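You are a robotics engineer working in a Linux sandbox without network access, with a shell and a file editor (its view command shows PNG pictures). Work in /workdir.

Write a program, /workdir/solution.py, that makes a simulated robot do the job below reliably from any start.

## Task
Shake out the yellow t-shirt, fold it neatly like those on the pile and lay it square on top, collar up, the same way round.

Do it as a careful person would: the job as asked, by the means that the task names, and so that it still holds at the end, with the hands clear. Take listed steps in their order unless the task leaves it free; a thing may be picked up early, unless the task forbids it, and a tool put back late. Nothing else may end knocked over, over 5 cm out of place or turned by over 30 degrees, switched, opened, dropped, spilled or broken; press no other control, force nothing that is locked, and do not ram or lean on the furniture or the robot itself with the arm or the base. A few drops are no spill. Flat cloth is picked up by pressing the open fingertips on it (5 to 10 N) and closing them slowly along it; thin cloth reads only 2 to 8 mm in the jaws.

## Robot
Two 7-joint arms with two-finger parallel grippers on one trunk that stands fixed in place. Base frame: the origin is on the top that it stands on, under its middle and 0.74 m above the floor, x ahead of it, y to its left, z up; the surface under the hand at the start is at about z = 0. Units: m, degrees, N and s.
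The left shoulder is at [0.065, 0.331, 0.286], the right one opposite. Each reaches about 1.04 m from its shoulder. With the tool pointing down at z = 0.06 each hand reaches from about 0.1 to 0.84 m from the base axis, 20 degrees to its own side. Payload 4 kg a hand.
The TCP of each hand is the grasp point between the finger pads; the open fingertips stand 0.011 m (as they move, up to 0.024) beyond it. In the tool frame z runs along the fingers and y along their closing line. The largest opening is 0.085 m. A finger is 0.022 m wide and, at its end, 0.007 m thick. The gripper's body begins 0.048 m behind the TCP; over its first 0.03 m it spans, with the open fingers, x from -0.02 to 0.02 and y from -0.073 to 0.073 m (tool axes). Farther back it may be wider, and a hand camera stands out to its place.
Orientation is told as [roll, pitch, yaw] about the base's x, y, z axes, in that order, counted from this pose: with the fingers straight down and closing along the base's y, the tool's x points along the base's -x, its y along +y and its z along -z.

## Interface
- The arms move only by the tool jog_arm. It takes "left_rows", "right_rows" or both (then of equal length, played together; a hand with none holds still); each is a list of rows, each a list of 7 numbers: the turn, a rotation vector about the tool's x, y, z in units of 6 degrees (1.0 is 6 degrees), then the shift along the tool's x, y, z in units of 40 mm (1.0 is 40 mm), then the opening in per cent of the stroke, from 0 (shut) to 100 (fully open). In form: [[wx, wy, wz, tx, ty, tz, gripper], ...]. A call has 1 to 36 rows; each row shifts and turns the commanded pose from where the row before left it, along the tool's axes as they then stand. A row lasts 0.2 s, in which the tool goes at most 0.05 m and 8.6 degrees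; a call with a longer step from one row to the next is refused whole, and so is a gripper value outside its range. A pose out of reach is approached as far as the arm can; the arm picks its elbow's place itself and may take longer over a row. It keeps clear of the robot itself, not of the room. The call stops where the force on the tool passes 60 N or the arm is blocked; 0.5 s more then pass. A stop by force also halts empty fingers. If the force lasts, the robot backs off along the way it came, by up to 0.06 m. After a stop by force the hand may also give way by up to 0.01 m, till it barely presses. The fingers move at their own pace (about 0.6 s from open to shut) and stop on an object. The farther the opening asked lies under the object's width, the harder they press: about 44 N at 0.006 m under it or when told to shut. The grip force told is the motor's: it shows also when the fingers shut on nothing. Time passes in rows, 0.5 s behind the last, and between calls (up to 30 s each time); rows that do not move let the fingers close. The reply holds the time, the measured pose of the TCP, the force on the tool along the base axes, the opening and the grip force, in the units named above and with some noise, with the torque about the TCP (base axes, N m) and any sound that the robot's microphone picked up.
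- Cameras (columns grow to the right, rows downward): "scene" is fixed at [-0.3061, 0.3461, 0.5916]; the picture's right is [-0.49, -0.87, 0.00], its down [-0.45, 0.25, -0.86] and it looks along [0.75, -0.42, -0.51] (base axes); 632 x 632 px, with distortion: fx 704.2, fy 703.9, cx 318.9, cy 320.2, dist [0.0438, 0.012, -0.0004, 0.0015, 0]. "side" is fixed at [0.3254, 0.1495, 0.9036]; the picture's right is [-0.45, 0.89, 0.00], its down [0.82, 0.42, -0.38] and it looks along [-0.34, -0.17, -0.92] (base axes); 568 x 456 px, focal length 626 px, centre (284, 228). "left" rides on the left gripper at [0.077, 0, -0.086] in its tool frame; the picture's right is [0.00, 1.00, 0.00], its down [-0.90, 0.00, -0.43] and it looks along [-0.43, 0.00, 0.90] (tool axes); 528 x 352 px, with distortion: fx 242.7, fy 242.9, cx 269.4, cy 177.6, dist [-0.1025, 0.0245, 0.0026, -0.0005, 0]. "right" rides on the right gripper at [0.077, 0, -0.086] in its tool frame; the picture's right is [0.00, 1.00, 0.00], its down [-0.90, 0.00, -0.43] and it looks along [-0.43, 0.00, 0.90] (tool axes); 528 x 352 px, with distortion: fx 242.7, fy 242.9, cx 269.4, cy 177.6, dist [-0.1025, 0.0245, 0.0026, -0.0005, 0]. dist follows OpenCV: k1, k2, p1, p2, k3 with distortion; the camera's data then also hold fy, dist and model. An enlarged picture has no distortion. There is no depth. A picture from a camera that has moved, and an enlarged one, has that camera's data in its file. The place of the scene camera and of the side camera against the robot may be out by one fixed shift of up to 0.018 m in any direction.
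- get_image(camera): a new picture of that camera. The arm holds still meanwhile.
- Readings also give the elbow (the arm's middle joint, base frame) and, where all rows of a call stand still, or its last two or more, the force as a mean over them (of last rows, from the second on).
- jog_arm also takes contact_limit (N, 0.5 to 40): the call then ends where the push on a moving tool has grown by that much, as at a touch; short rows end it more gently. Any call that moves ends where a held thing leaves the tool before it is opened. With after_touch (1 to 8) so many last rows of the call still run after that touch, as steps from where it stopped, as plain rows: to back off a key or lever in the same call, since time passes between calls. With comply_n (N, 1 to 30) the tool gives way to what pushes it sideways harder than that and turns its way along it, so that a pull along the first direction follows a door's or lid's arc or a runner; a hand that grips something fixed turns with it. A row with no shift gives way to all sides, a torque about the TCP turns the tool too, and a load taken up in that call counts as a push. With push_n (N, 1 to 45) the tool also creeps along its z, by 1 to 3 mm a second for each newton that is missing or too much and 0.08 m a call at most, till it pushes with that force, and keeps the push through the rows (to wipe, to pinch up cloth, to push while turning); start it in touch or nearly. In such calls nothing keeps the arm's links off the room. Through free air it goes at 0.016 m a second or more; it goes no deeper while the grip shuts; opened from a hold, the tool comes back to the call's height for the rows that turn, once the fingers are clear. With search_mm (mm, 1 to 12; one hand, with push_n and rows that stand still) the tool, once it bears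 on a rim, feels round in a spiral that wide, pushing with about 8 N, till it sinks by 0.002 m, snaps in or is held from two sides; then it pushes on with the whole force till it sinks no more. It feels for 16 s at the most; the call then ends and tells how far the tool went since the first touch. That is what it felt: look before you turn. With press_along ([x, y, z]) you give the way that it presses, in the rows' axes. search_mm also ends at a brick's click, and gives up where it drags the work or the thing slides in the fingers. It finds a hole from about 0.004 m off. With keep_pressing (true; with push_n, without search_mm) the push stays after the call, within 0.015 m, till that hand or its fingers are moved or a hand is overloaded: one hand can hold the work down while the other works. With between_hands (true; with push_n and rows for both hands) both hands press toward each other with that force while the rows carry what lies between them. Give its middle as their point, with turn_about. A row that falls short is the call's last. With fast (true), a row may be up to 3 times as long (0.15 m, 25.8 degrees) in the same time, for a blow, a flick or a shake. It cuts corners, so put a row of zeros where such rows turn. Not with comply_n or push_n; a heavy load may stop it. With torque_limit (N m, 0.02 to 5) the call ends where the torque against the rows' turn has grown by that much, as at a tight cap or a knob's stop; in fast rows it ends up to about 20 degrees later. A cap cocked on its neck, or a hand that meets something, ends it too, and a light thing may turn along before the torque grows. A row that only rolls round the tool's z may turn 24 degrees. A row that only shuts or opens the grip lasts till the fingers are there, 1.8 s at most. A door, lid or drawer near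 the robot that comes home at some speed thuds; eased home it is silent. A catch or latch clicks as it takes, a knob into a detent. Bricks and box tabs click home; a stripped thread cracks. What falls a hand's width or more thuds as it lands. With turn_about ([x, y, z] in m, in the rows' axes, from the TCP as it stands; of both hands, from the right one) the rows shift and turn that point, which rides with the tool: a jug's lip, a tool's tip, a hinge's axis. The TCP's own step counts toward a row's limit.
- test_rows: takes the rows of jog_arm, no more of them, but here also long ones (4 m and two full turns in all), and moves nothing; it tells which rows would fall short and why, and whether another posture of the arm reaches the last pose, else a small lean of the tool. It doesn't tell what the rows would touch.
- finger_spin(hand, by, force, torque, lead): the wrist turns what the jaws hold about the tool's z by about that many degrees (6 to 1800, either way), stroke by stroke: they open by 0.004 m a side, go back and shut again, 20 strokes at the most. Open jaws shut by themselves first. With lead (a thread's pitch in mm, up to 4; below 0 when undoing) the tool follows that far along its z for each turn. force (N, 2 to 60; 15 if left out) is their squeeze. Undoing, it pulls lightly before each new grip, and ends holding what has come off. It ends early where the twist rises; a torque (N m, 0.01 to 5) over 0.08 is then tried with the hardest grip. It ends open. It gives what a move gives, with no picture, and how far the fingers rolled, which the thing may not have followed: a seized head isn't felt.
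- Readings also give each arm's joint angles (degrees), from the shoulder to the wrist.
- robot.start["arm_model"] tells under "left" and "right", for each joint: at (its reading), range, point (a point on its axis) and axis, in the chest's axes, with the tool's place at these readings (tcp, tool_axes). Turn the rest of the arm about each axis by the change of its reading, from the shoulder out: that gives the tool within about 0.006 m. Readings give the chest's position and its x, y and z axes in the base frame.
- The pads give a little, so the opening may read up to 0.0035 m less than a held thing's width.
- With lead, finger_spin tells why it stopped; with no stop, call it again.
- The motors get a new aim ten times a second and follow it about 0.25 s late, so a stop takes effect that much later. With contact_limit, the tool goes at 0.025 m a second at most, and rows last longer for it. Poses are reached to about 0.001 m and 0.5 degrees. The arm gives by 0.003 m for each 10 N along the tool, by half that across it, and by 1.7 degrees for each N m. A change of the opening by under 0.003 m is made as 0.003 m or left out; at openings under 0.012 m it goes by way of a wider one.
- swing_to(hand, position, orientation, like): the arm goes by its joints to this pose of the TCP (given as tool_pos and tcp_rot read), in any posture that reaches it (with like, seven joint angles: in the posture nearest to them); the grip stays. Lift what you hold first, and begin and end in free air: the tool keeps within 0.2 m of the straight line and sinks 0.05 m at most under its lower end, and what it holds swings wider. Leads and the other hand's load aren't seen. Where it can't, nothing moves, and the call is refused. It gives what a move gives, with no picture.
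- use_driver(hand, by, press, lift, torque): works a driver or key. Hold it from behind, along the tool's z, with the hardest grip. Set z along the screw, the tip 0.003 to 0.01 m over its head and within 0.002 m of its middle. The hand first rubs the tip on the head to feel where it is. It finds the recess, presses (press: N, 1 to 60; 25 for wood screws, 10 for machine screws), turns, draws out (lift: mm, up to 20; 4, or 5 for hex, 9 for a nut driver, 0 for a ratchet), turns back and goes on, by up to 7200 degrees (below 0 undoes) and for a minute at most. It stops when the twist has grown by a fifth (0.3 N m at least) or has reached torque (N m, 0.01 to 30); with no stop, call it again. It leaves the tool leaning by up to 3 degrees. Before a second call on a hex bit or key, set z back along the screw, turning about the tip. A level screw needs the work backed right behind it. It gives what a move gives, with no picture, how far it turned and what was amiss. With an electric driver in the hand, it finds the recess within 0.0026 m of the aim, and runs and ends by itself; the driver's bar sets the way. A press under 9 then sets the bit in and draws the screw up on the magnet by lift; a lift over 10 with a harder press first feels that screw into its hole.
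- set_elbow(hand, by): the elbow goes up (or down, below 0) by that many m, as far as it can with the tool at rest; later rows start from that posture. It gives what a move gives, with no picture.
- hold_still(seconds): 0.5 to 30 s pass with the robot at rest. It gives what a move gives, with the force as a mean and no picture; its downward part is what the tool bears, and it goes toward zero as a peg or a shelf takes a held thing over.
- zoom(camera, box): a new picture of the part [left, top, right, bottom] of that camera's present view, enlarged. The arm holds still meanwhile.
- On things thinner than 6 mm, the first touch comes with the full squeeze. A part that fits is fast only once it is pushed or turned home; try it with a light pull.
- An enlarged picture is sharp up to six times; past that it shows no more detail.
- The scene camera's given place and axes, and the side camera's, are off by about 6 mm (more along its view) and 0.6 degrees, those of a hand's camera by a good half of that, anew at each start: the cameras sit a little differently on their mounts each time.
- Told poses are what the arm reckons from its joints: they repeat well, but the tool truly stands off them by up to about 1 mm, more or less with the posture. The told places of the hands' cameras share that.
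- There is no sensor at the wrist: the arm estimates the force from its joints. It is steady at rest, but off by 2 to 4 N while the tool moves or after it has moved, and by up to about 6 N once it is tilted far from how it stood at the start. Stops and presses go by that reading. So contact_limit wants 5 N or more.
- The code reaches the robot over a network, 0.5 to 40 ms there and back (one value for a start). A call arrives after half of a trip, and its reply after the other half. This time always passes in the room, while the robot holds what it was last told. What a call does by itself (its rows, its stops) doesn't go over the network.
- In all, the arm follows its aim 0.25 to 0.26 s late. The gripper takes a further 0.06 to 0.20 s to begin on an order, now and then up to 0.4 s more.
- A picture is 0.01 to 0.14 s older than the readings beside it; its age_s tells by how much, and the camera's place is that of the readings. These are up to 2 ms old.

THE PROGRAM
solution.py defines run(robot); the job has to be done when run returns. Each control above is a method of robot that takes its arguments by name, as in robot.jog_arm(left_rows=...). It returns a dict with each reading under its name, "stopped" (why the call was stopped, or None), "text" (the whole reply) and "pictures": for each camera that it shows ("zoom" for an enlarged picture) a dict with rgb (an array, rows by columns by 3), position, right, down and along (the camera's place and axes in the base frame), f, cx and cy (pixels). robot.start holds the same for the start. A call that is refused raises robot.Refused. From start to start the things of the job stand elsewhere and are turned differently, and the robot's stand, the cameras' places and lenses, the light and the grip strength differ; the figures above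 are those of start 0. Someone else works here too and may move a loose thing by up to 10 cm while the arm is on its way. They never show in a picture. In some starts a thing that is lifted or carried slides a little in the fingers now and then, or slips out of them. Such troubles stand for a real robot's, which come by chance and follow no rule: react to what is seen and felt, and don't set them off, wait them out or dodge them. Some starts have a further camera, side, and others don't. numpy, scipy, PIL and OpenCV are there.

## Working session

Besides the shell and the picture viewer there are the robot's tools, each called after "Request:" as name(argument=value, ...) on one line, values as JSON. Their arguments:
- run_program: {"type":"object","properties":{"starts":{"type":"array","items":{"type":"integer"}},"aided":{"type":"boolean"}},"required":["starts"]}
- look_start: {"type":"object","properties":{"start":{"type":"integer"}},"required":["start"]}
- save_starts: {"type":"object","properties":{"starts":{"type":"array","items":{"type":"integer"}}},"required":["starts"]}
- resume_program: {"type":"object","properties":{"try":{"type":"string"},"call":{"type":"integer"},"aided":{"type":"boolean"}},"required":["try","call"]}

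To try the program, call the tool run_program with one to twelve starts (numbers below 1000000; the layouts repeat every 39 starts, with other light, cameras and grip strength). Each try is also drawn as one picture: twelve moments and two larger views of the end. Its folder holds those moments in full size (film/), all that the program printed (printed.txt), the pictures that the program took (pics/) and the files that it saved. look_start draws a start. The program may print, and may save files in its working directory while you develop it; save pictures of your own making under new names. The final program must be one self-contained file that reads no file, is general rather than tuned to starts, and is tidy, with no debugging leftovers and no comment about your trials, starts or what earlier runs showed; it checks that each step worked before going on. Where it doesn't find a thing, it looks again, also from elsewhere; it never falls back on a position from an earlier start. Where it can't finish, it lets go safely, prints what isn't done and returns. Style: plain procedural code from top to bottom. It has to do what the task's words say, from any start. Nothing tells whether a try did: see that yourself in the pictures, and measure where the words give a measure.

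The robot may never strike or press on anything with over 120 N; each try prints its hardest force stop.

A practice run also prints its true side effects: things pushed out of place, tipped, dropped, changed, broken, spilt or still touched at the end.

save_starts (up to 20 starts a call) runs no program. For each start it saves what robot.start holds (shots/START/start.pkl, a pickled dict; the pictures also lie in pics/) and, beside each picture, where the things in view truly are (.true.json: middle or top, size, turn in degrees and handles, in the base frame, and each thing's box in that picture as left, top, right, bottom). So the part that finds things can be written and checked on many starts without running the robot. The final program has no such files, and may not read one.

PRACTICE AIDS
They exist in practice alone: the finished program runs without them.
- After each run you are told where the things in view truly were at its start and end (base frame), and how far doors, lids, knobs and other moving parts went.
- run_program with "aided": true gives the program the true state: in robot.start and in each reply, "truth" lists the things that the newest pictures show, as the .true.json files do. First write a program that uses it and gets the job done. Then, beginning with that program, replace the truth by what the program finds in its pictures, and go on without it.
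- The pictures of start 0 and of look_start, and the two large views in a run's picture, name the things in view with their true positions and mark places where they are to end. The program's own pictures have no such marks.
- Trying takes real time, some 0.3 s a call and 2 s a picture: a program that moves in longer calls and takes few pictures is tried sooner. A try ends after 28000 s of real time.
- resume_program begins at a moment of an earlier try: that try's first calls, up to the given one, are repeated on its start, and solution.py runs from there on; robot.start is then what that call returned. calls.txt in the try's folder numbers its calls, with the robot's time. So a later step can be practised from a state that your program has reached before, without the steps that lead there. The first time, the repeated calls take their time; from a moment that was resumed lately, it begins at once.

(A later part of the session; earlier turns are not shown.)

View /workdir/v/a.png

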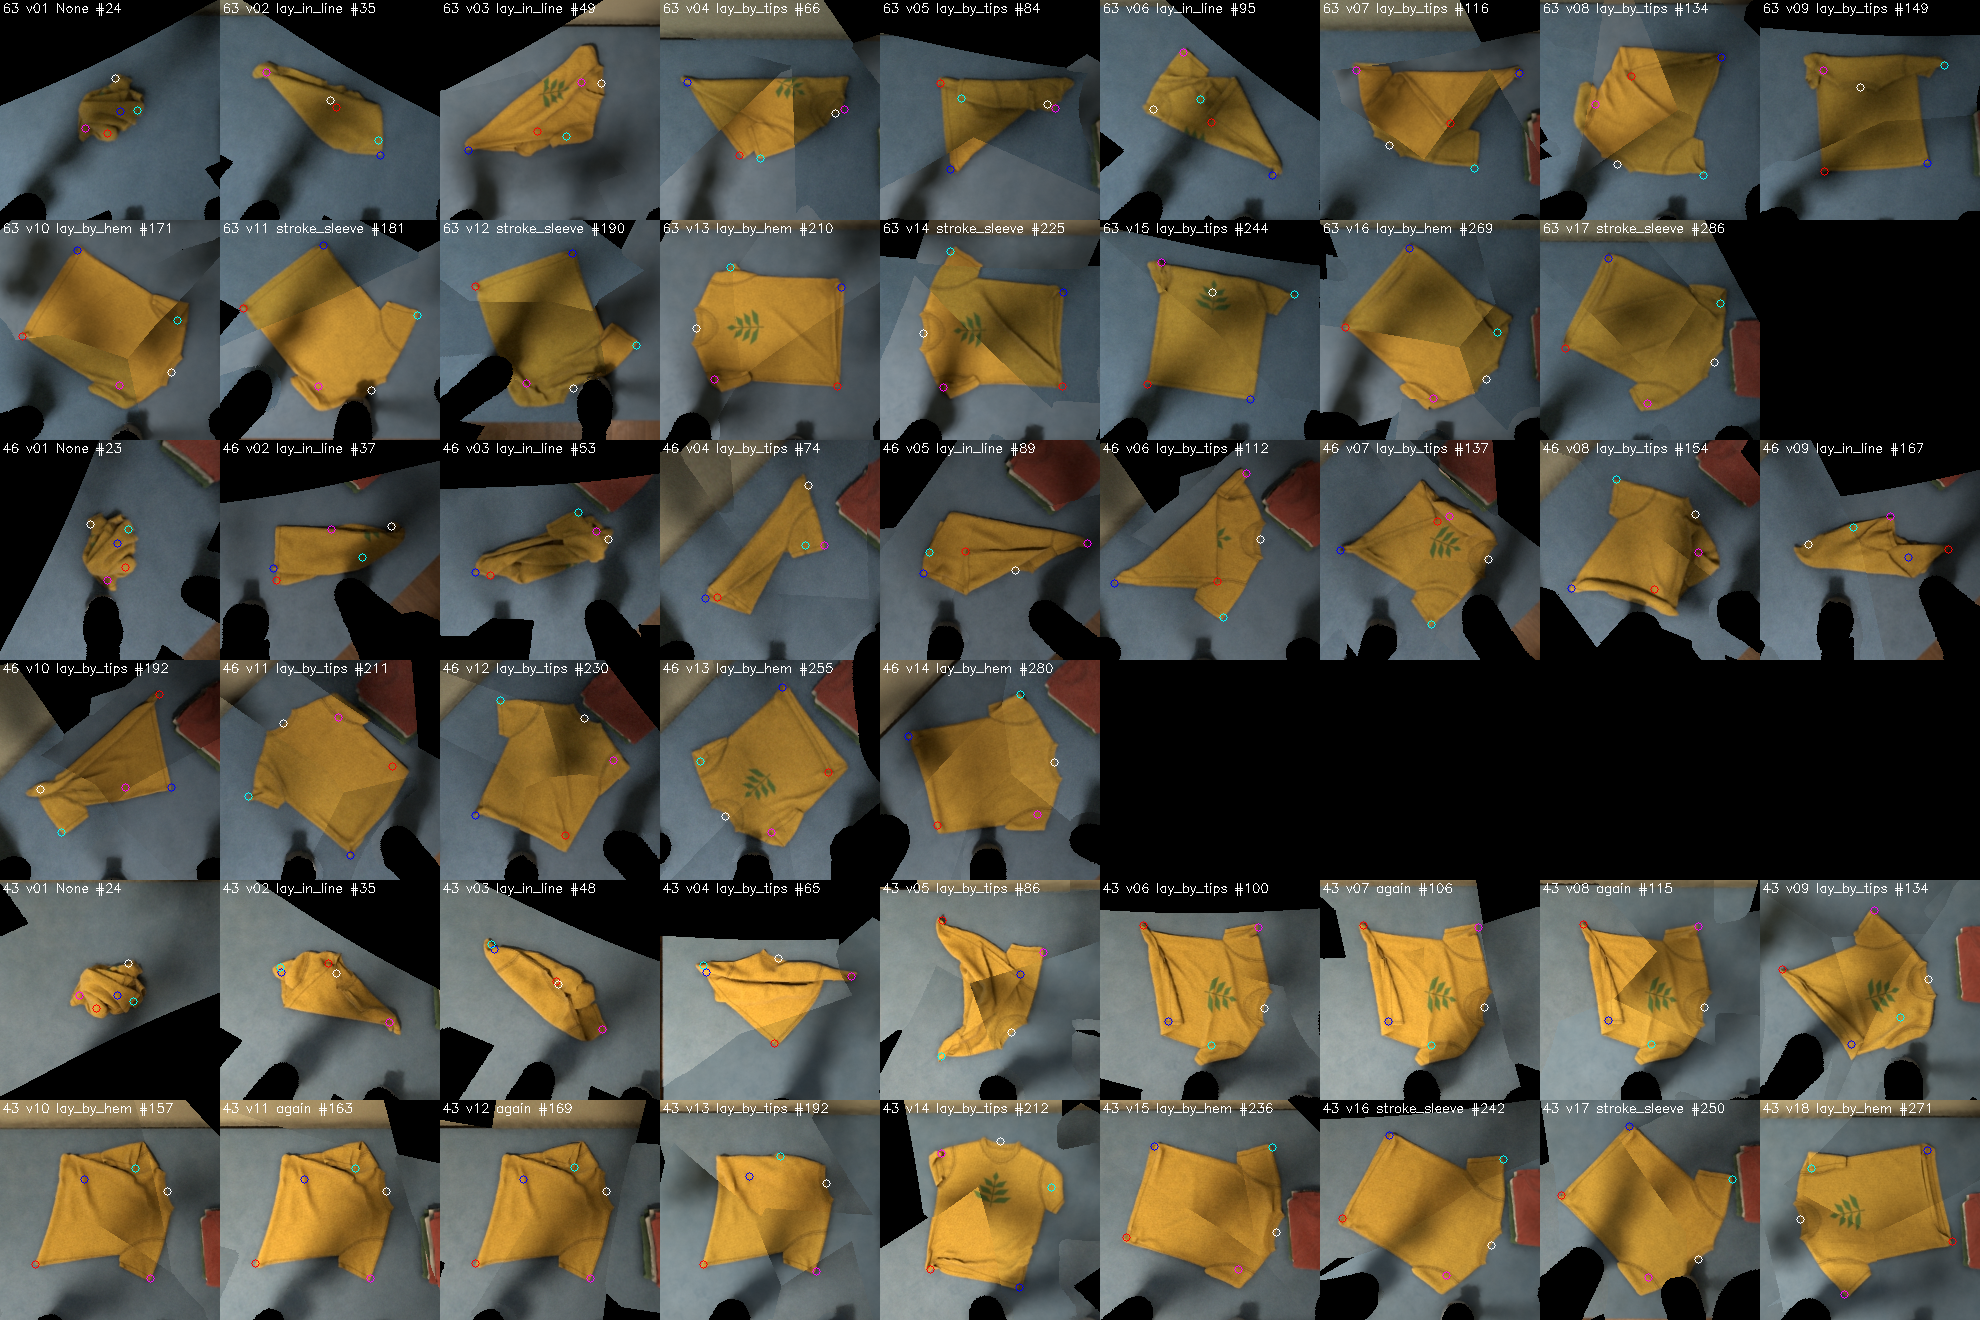

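View /workdir/v/b.png

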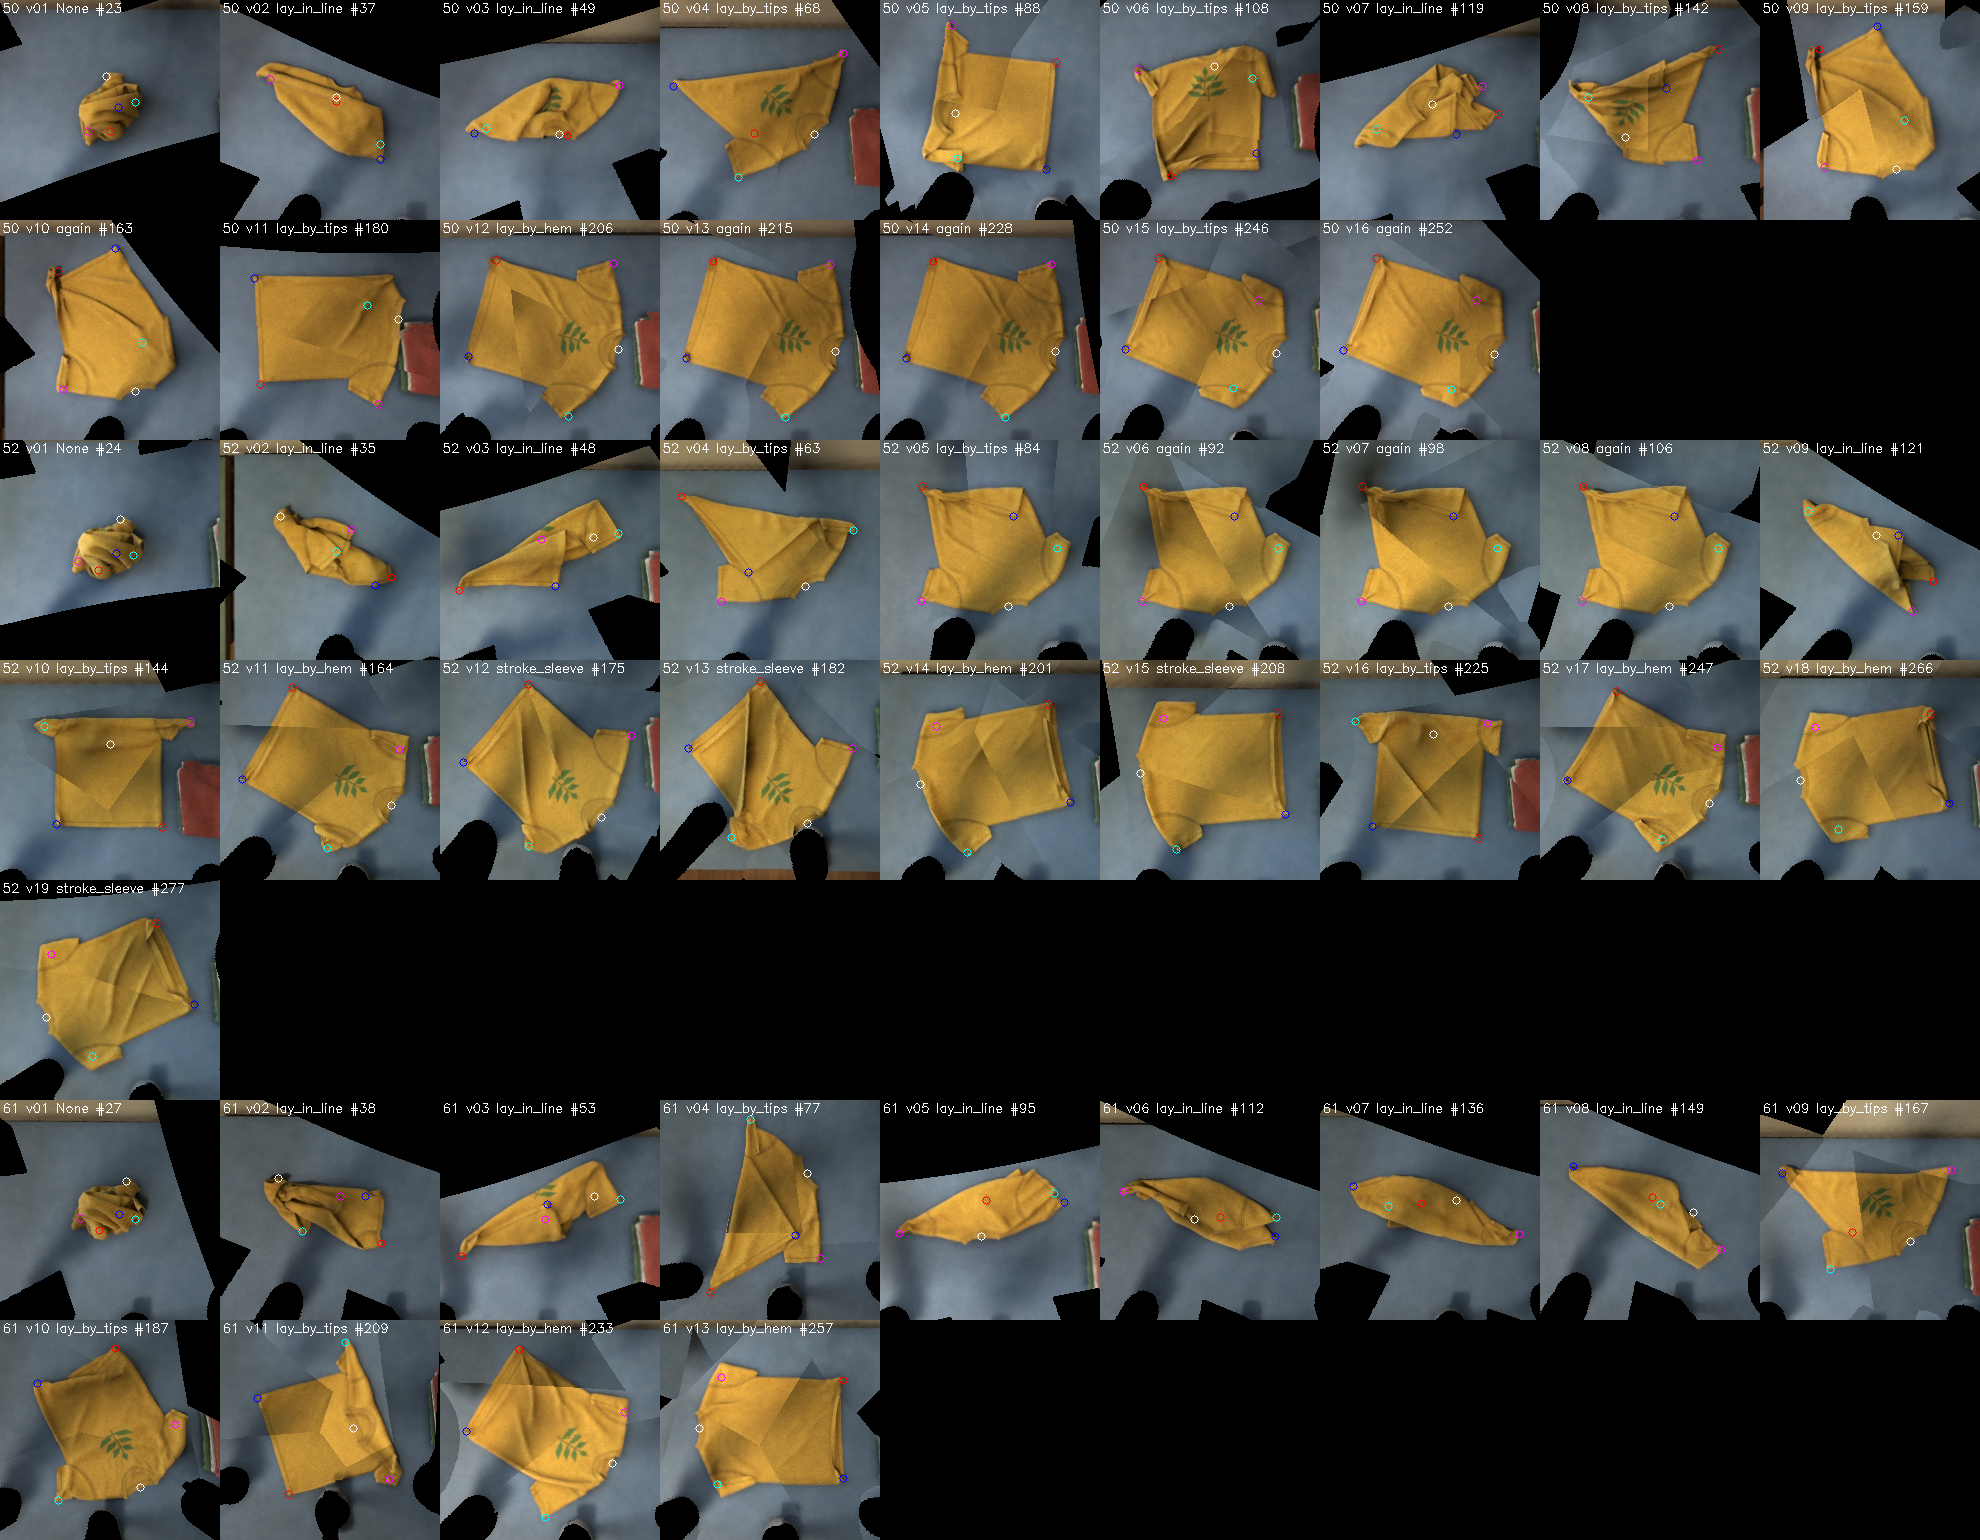

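View /workdir/v/c.png

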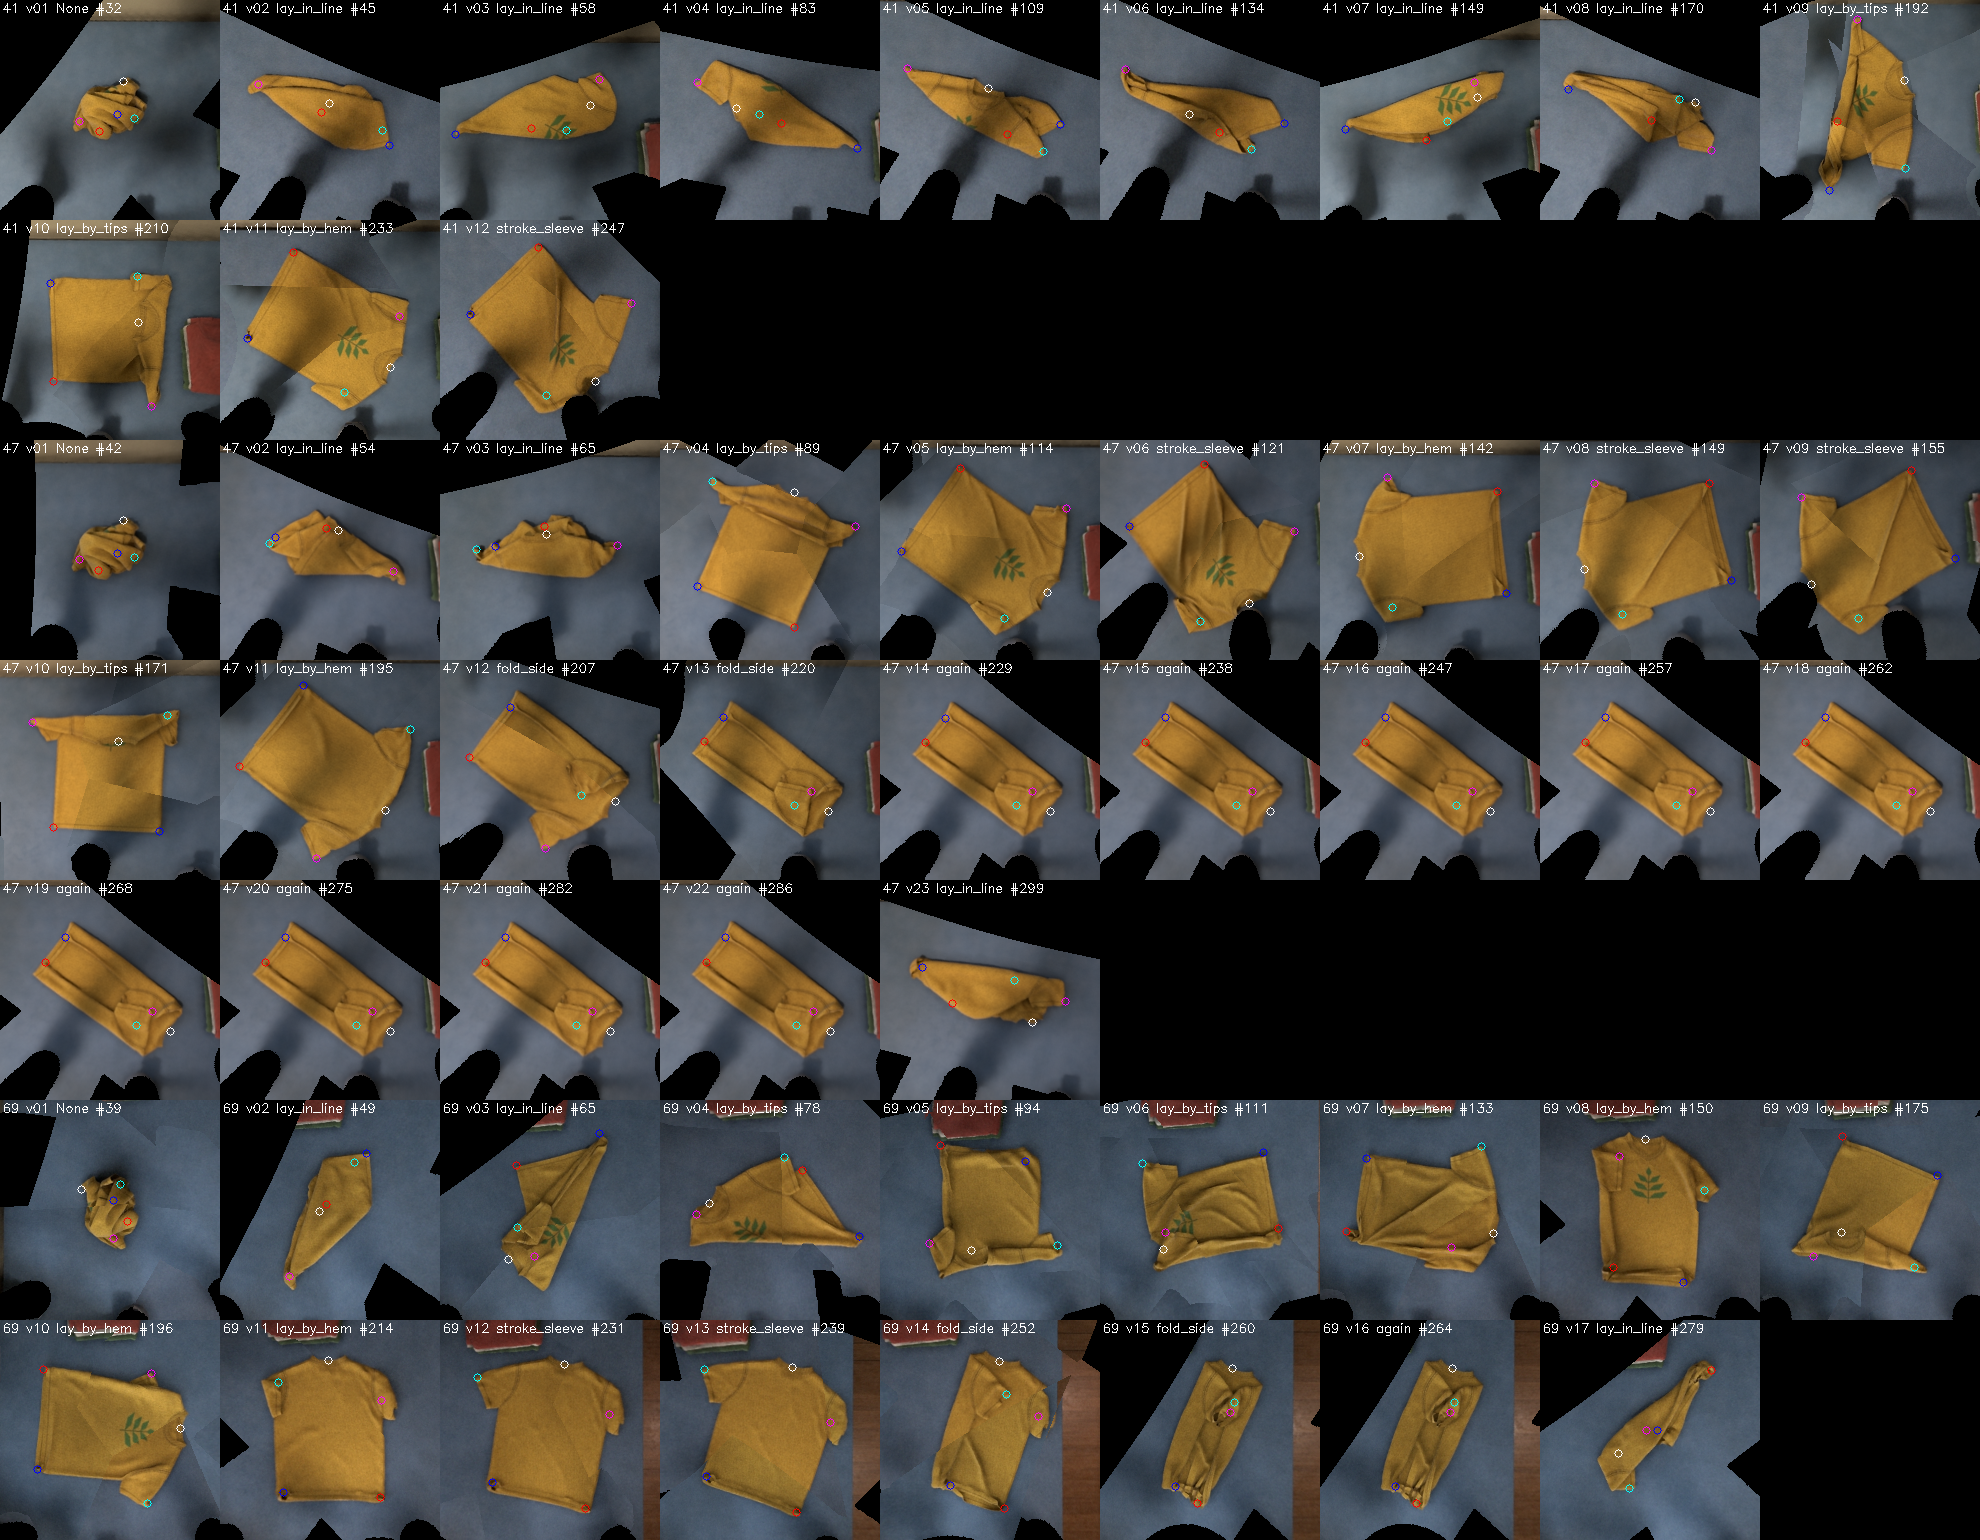

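View /workdir/v/d.png

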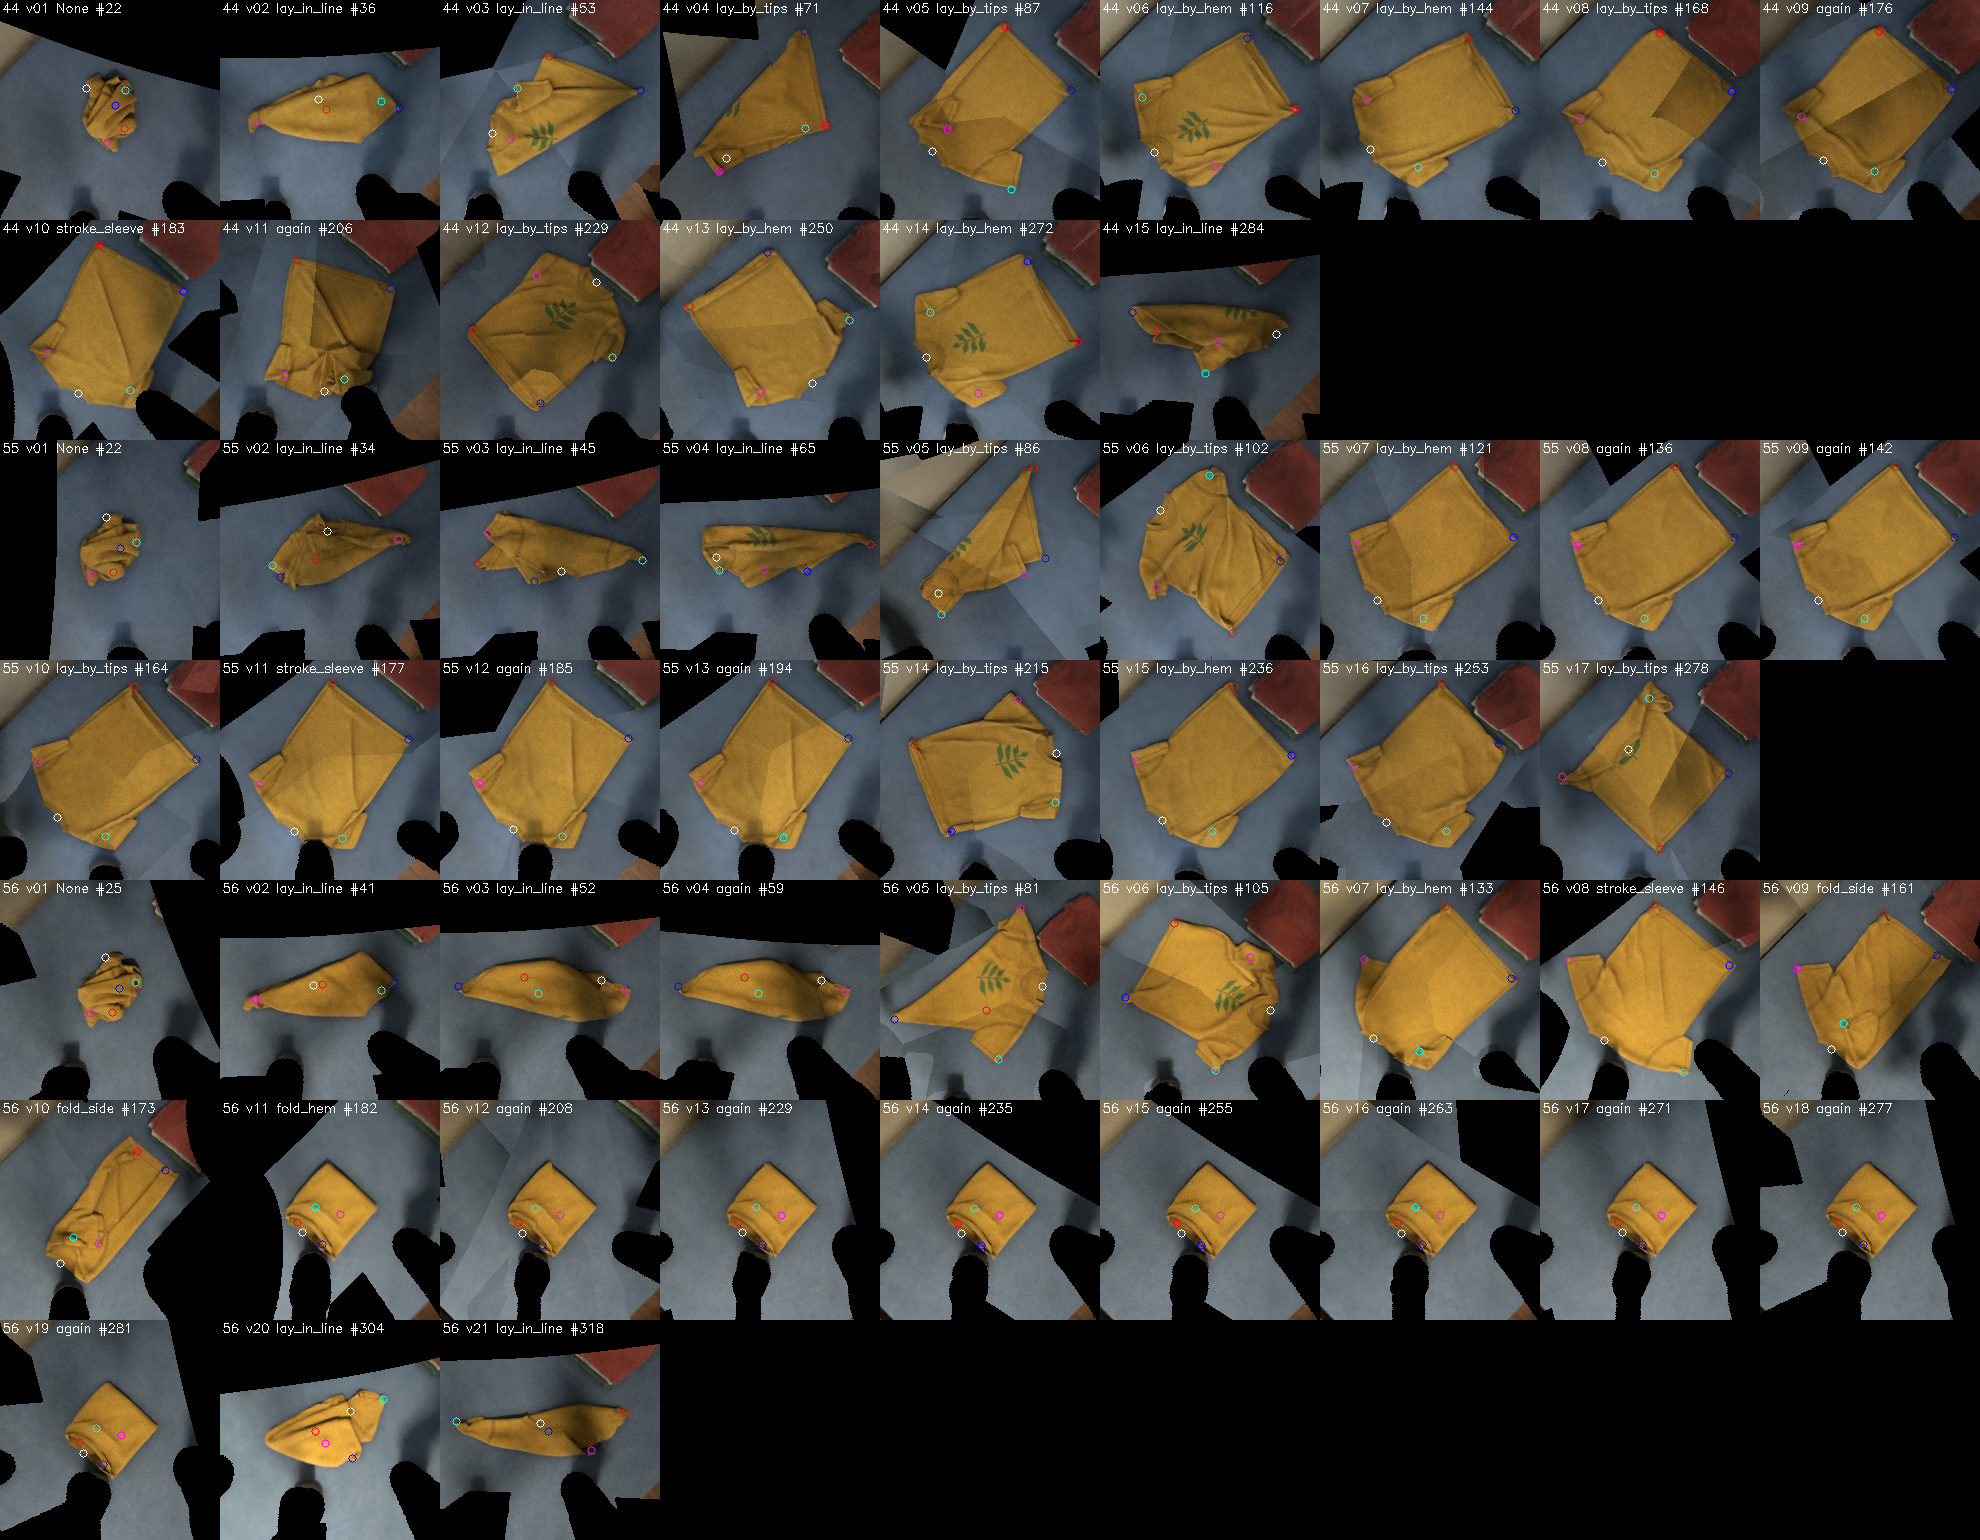

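```bash
cd /workdir; grep -n -E "TEXT|STOPPED|REFUSED|PRINT" runs/015_start{47,41,50,61,44}/log.txt | cut -c14-520 | head -70
```

```text
t47/log.txt:150:  525 2584 #221 TEXT jog_arm right hand out of reach, approached as far as the arm can: row 15 (row 15: joint 4 at its end (1 is at the shoulder); short by 0.008 m and 1.0 degrees) | left joints allow a turn about the tool's z of: [220.0, -280.0] | right joints allow a turn about the tool's z of: [90.0, -250.0] l[0.3962, 0.3337, 0.1529] q[-28.1, 17.3, -25.1, 121.7, -0.2, 40.1, 35.2] r[0.5008, 0.2118, 0.1654] q[53.1, 74.2, 17.2, 1.8, -12.2, 106.4, -81.5]
t47/log.txt:152:  531 2586 #222 REFUSED swing_to it found no way there; nothing moved
t47/log.txt:153:  531 2586 #222 PRINT trying again: the right hand did not get to its place
t47/log.txt:162:  544 2608 #230 TEXT jog_arm right hand out of reach, approached as far as the arm can: row 12 (row 12: joint 4 at its end (1 is at the shoulder); short by 0.02 m and 1.0 degrees) | left joints allow a turn about the tool's z of: [220.0, -280.0] | right joints allow a turn about the tool's z of: [80.0, -260.0] l[0.3894, 0.332, 0.1447] q[2.9, 15.5, 12.7, 124.5, -17.1, 40.0, 58.9] r[0.5271, 0.2107, 0.1468] q[51.4, 75.8, 11.6, 1.6, -6.5, 102.8, -87.5]
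t47/log.txt:163:  552 2608 #230 REFUSED swing_to it found no way there; nothing moved
t47/log.txt:164:  552 2619 #232 TEXT jog_arm right hand out of reach, approached as far as the arm can: row 3 (row 3: joint 4 at its end (1 is at the shoulder); short by 0.029 m and 1.0 degrees) | left joints allow a turn about the tool's z of: [200.0, -290.0] | right joints allow a turn about the tool's z of: [90.0, -260.0] l[0.3921, 0.3302, 0.0325] q[-6.8, 32.6, 0.8, 130.8, -30.3, 16.4, 73.3] r[0.524, 0.2249, 0.0612] q[52.3, 82.6, 27.2, 1.1, -22.5, 97.7, -88.2]
t47/log.txt:165:  555 2619 #232 PRINT trying again: the right hand did not get to its place
t47/log.txt:173:  569 2652 #239 TEXT jog_arm right hand out of reach, approached as far as the arm can: row 12 (row 12: joint 4 at its end (1 is at the shoulder); short by 0.011 m and 1.0 degrees) | left joints allow a turn about the tool's z of: [220.0, -280.0] | right joints allow a turn about the tool's z of: [80.0, -260.0] l[0.3917, 0.3327, 0.1441] q[-2.1, 15.6, 7.0, 124.4, -15.2, 38.9, 57.1] r[0.5246, 0.2199, 0.1468] q[51.9, 75.9, 12.9, 1.4, -8.0, 101.9, -87.9]
t47/log.txt:174:  575 2653 #239 REFUSED swing_to it found no way there; nothing moved
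t47/log.txt:175:  575 2662 #241 TEXT jog_arm right hand out of reach, approached as far as the arm can: row 3 (row 3: joint 4 at its end (1 is at the shoulder); short by 0.029 m and 1.0 degrees) | left joints allow a turn about the tool's z of: [200.0, -290.0] | right joints allow a turn about the tool's z of: [90.0, -260.0] l[0.392, 0.3324, 0.032] q[-9.4, 32.8, -2.2, 130.8, -24.8, 15.4, 68.0] r[0.5237, 0.2265, 0.0601] q[52.6, 82.6, 33.0, 1.1, -28.1, 97.6, -88.3]
t47/log.txt:176:  579 2662 #241 PRINT trying again: the right hand did not get to its place
t47/log.txt:184:  592 2687 #248 TEXT jog_arm right hand out of reach, approached as far as the arm can: row 12 (row 12: joint 4 at its end (1 is at the shoulder); short by 0.02 m and 2.0 degrees) | left joints allow a turn about the tool's z of: [220.0, -280.0] | right joints allow a turn about the tool's z of: [80.0, -260.0] l[0.3932, 0.3331, 0.1446] q[-5.5, 15.7, 2.7, 124.0, -13.2, 38.7, 55.2] r[0.5265, 0.2119, 0.15] q[51.4, 75.5, 10.8, 1.7, -5.8, 102.7, -87.6]
t47/log.txt:185:  598 2687 #248 REFUSED swing_to it found no way there; nothing moved
t47/log.txt:186:  598 2695 #250 TEXT jog_arm right hand out of reach, approached as far as the arm can: row 3 (row 3: joint 4 at its end (1 is at the shoulder); short by 0.04 m and 1.0 degrees) | left joints allow a turn about the tool's z of: [200.0, -290.0] | right joints allow a turn about the tool's z of: [90.0, -260.0] l[0.3908, 0.3314, 0.0315] q[-11.8, 33.1, -5.1, 130.7, -20.7, 15.1, 64.0] r[0.5238, 0.2238, 0.0706] q[52.2, 81.8, 27.8, 1.1, -23.3, 98.5, -88.0]
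t47/log.txt:187:  601 2695 #250 PRINT trying again: the right hand did not get to its place
t47/log.txt:196:  614 2723 #258 TEXT jog_arm right hand out of reach, approached as far as the arm can: row 12 (row 12: joint 4 at its end (1 is at the shoulder); short by 0.039 m and 3.0 degrees) | left joints allow a turn about the tool's z of: [220.0, -280.0] | right joints allow a turn about the tool's z of: [80.0, -260.0] l[0.3913, 0.3312, 0.1434] q[0.3, 15.6, 10.0, 124.7, -17.3, 38.9, 59.6] r[0.5322, 0.1934, 0.1515] q[49.8, 74.3, -1.6, 4.7, 6.2, 102.6, -88.1]
t47/log.txt:197:  620 2723 #258 REFUSED swing_to it found no way there; nothing moved
t47/log.txt:198:  620 2723 #258 PRINT trying again: the right hand did not get to its place
t47/log.txt:204:  627 2739 #263 TEXT jog_arm right hand out of reach, approached as far as the arm can: row 12 (row 12: joint 4 at its end (1 is at the shoulder); short by 0.039 m and 3.0 degrees) | left joints allow a turn about the tool's z of: [220.0, -280.0] | right joints allow a turn about the tool's z of: [80.0, -260.0] l[0.3894, 0.3331, 0.1444] q[-0.9, 15.4, 8.4, 124.5, -15.6, 39.3, 57.4] r[0.5322, 0.1938, 0.153] q[49.7, 76.4, -37.9, 1.1, 42.2, 104.4, -88.5]
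t47/log.txt:205:  632 2739 #263 REFUSED swing_to it found no way there; nothing moved
t47/log.txt:206:  632 2739 #263 PRINT trying again: the right hand did not get to its place
t47/log.txt:213:  642 2759 #269 TEXT jog_arm right hand out of reach, approached as far as the arm can: row 11 (row 11: joint 4 at its end (1 is at the shoulder); short by 0.008 m and 0.0 degrees) | left joints allow a turn about the tool's z of: [220.0, -280.0] | right joints allow a turn about the tool's z of: [80.0, -260.0] l[0.3949, 0.317, 0.1675] q[-0.5, 13.0, 4.5, 121.7, -11.5, 43.4, 49.9] r[0.5357, 0.1872, 0.1548] q[49.0, 75.3, -7.1, 2.0, 11.5, 104.7, -88.1]
t47/log.txt:215:  648 2760 #270 REFUSED swing_to it found no way there; nothing moved
t47/log.txt:216:  648 2760 #270 PRINT trying again: the right hand did not get to its place
t47/log.txt:223:  656 2776 #276 TEXT jog_arm right hand out of reach, approached as far as the arm can: row 12 (row 12: joint 4 at its end (1 is at the shoulder); short by 0.039 m and 3.0 degrees) | left joints allow a turn about the tool's z of: [220.0, -290.0] | right joints allow a turn about the tool's z of: [90.0, -260.0] l[0.3912, 0.3317, 0.1433] q[1.7, 15.7, 11.6, 124.7, -17.5, 39.2, 59.7] r[0.534, 0.1932, 0.1531] q[50.4, 75.0, 39.7, 1.6, -34.6, 105.2, -87.5]
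t47/log.txt:224:  664 2776 #276 REFUSED swing_to it found no way there; nothing moved
t47/log.txt:225:  664 2776 #276 PRINT trying again: the right hand did not get to its place
t47/log.txt:232:  677 2790 #282 PRINT not done: the shirt could not be folded and stacked
t41/log.txt:43:  217 1088 #71 TEXT jog_arm left hand out of reach, approached as far as the arm can: row 3 (row 3: the arm would meet the robot's body; short by 0.018 m and 2.0 degrees) | left joints allow a turn about the tool's z of: [0.0, -70.0] | right joints allow a turn about the tool's z of: [150.0, -240.0] l[0.0036, -0.0115, 0.2523] q[68.9, 5.8, -8.9, 117.5, -29.0, 56.6, -84.6] r[0.5366, -0.0041, 0.2418] q[28.2, 40.4, -12.8, 60.8, 8.4, 79.6, -40.9]
t41/log.txt:44:  219 1088 #71 PRINT trying again: the left hand did not get to its place
t41/log.txt:57:  276 1487 #90 TEXT jog_arm right hand out of reach, approached as far as the arm can: row 2 (row 2: the arm would meet the robot's body; short by 0.014 m and 0.0 degrees) | left joints allow a turn about the tool's z of: [250.0, -120.0] | right joints allow a turn about the tool's z of: [70.0, -150.0] l[0.5625, 0.0977, 0.5015] q[21.5, 30.0, -9.2, 31.4, 5.6, 105.7, -61.9] r[-0.0219, -0.01, 0.5041] q[94.3, 3.4, -10.9, 66.7, 0.8, 107.6, -106.2]
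t41/log.txt:59:  285 1565 #94 TEXT jog_arm right hand out of reach, approached as far as the arm can: row 3 (row 3: the arm would meet the robot's body; short by 0.033 m and 4.0 degrees) | left joints allow a turn about the tool's z of: [270.0, -140.0] | right joints allow a turn about the tool's z of: [50.0, -20.0] l[0.5442, 0.1069, 0.23] q[17.6, 34.8, -12.5, 73.3, 7.5, 73.0, -65.6] r[-0.0082, 0.0286, 0.2487] q[59.5, 14.1, -16.8, 113.0, -33.2, 61.5, -58.9]
t41/log.txt:60:  286 1565 #94 PRINT trying again: the left hand did not get to its place
t41/log.txt:62:  288 1590 #96 STOPPED swing_to stopped (right hand): the arm was blocked (hand on the robot's body); the commanded pose is now the measured one [([0.5445, 0.1076, 0.2305], [1.3, 0.4, 1.8]), ([-0.0059, 0.0308, 0.2576], [0.3, 1.3, 1.2])]
t41/log.txt:63:  288 1590 #96 PRINT while letting go: the arm was stopped: stopped (right hand): the arm was blocked (hand on the robot's body); the commanded pose is now the measured one
t41/log.txt:77:  354 2074 #117 TEXT jog_arm right hand out of reach, approached as far as the arm can: row 3 (row 3: the arm would meet the robot's body; short by 0.02 m and 0.0 degrees) | left joints allow a turn about the tool's z of: [200.0, -160.0] | right joints allow a turn about the tool's z of: [70.0, -280.0] | stops so far: 1 | stopped in row 3 (right hand): the force on the tool changed by as much as was asked; the commanded pose now lies on the row's line, as far along as the tool got l[0.57
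t41/log.txt:80:  365 2161 #122 TEXT jog_arm right hand out of reach, approached as far as the arm can: row 3 (row 3: the arm would meet the robot's body; short by 0.012 m and 2.0 degrees) | left joints allow a turn about the tool's z of: [210.0, -180.0] | right joints allow a turn about the tool's z of: [0.0, -50.0] | stops so far: 1 l[0.5697, 0.0009, 0.2311] q[31.0, 44.8, -4.4, 53.4, 3.3, 81.9, -16.2] r[0.0102, 0.0063, 0.2361] q[47.2, 10.9, -28.0, 118.9, -30.2, 55.3, -58.4]
t41/log.txt:81:  366 2161 #122 PRINT trying again: the left hand did not get to its place
t41/log.txt:105:  460 2768 #155 TEXT jog_arm left hand out of reach, approached as far as the arm can: row 2 (row 2: the arm would meet the robot's body; short by 0.009 m and 0.0 degrees) | left joints allow a turn about the tool's z of: [280.0, -60.0] | right joints allow a turn about the tool's z of: [160.0, -200.0] | stops so far: 1 | stopped in row 2 (right hand): the force on the tool changed by as much as was asked; the commanded pose now lies on the row's line, as far along as the tool got l[-0.
t41/log.txt:109:  472 2874 #161 TEXT jog_arm left hand out of reach, approached as far as the arm can: row 3 (row 3: the arm would meet the robot's body; short by 0.018 m and 2.0 degrees) | left joints allow a turn about the tool's z of: [240.0, -110.0] | right joints allow a turn about the tool's z of: [170.0, -220.0] | stops so far: 1 l[0.0044, -0.0121, 0.2521] q[74.9, 5.8, -2.4, 117.4, -29.6, 57.2, -65.9] r[0.5348, -0.0046, 0.2424] q[33.1, 39.7, -2.7, 61.1, 2.0, 79.5, -20.9]
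t41/log.txt:110:  474 2874 #161 PRINT trying again: the left hand did not get to its place
t41/log.txt:120:  512 3138 #175 REFUSED swing_to it found no way there; nothing moved
t41/log.txt:121:  512 3173 #176 TEXT jog_arm left hand out of reach, approached as far as the arm can: row 3 (row 3: the arm would meet the robot's body; short by 0.006 m and 0.0 degrees) | left joints allow a turn about the tool's z of: [290.0, -90.0] | right joints allow a turn about the tool's z of: [300.0, -60.0] | stops so far: 1 | stopped in row 3 (left hand): the force on the tool changed by as much as was asked; the commanded pose now lies on the row's line, as far along as the tool got l[-0.00
t41/log.txt:123:  516 3180 #177 REFUSED swing_to it found no way there; nothing moved
t41/log.txt:124:  524 3251 #179 REFUSED swing_to it found no way there; nothing moved
t41/log.txt:126:  528 3297 #181 REFUSED swing_to it found no way there; nothing moved
t50/log.txt:100:  460 2686 #159 PRINT trying again: the arms have no room for the next step
t50/log.txt:134:  562 3248 #207 TEXT jog_arm right hand out of reach, approached as far as the arm can: row 17 (row 17: joint 4 at its end (1 is at the shoulder); short by 0.032 m and 6.0 degrees) | left joints allow a turn about the tool's z of: [250.0, -210.0] | right joints allow a turn about the tool's z of: [280.0, -70.0] l[0.3422, 0.3277, 0.1439] q[-19.3, 11.1, -16.5, 131.4, -2.5, 35.5, 19.1] r[0.5972, 0.2396, 0.1598] q[57.8, 78.2, -5.0, 2.3, 34.8, 89.7, 105.4]
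t50/log.txt:136:  570 3249 #208 REFUSED swing_to it found no way there; nothing moved
t50/log.txt:137:  570 3249 #208 PRINT trying again: the right hand did not get to its place
t50/log.txt:144:  581 3265 #216 TEXT jog_arm right hand out of reach, approached as far as the arm can: row 16 (row 16: joint 4 at its end (1 is at the shoulder); short by 0.025 m and 2.0 degrees) | left joints allow a turn about the tool's z of: [250.0, -270.0] | right joints allow a turn about the tool's z of: [280.0, -60.0] l[0.3506, 0.3238, 0.1448] q[10.5, 11.7, 16.6, 129.7, -12.5, 38.7, 31.5] r[0.633, 0.2168, 0.1479] q[54.7, 79.1, 15.1, 1.7, 14.0, 88.0, 109.7]
t50/log.txt:146:  589 3266 #217 REFUSED swing_to it found no way there; nothing moved
t50/log.txt:147:  589 3270 #219 TEXT jog_arm right hand out of reach, approached as far as the arm can: row 2 (row 2: joint 4 at its end (1 is at the shoulder); short by 0.02 m and 1.0 degrees) | left joints allow a turn about the tool's z of: [230.0, -270.0] | right joints allow a turn about the tool's z of: [280.0, -60.0] l[0.3524, 0.3234, 0.0695] q[-5.8, 24.0, -2.8, 134.6, -9.3, 20.5, 28.0] r[0.6284, 0.2267, 0.0898] q[55.9, 83.2, 29.0, 2.4, 0.5, 84.6, 108.2]
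t50/log.txt:148:  594 3270 #219 PRINT trying again: the left hand did not get to its place
t50/log.txt:167:  658 3569 #246 PRINT trying again: the arms have no room for the next step
t61/log.txt:49:  243 1274 #84 PRINT trying again: the cloth is not in the fingers
t61/log.txt:61:  292 1640 #99 STOPPED jog_arm stopped in row 17 (right hand): the held thing left the tool; the commanded pose is now the measured one [([0.4996, 0.1706, 0.4853], [-1.0, -0.5, -1.1]), ([0.077, -0.0198, 0.4847], [0.8, 1.9, 0.4])]
t61/log.txt:62:  296 1640 #99 PRINT trying again: the arm was stopped: stopped in row 17 (right hand): the held thing left the tool; the commanded pose is now the measured one
t61/log.txt:81:  379 2287 #125 TEXT jog_arm right hand out of reach, approached as far as the arm can: row 3 (row 3: the arm would meet the robot's body; short by 0.021 m and 3.0 degrees) | left joints allow a turn about the tool's z of: [300.0, -110.0] | right joints allow a turn about the tool's z of: [0.0, -10.0] l[0.5228, 0.1921, 0.2402] q[10.5, 25.9, -9.7, 86.1, 5.4, 66.6, -77.3] r[0.0035, 0.0119, 0.2528] q[63.3, 8.3, -10.1, 117.5, -34.2, 59.6, -27.3]
t61/log.txt:82:  380 2287 #125 PRINT trying again: the left hand did not get to its place
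t61/log.txt:128:  558 3383 #192 REFUSED swing_to it found no way there; nothing moved
t61/log.txt:130:  562 3413 #194 REFUSED swing_to it found no way there; nothing moved
t61/log.txt:131:  568 3488 #196 REFUSED swing_to it found no way there; nothing moved
t44/log.txt:103:  420 2307 #168 PRINT trying again: the arms have no room for the next step
t44/log.txt:120:  456 2373 #185 TEXT jog_arm right hand out of reach, approached as far as the arm can: row 9 (row 9: the arm would meet the robot's body; short by 0.009 m and 3.0 degrees) | right joints allow a turn about the tool's z of: [60.0, 0.0] l[0.2346, 0.2307, 0.2743] q[40.6, -12.9, 8.5, 123.8, 2.2, 69.3, 103.0] r[0.1306, -0.2999, 0.0258] q[57.0, 49.6, 5.1, 138.0, 7.2, 36.5, 4.6]
t44/log.txt:121:  459 2373 #185 REFUSED swing_to it found no way there; nothing moved
t44/log.txt:122:  459 2373 #185 PRINT trying again: the right hand did not get to its place
t44/log.txt:124:  460 2417 #187 TEXT jog_arm right hand out of reach, approached as far as the arm can: row 5 (row 5: the arm would meet the robot's body; short by 0.039 m and 1.0 degrees) | right joints allow a turn about the tool's z of: [60.0, 0.0] l[0.2347, 0.2307, 0.2808] q[40.5, -13.2, 9.0, 122.7, 1.8, 70.8, 103.7] r[0.13, -0.3028, 0.0242] q[56.7, 50.0, 5.2, 138.4, 7.4, 35.6, 4.7]
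t44/log.txt:125:  462 2418 #187 REFUSED swing_to it found no way there; nothing moved
t44/log.txt:126:  462 2418 #187 PRINT while letting go: the right hand did not get to its place
```

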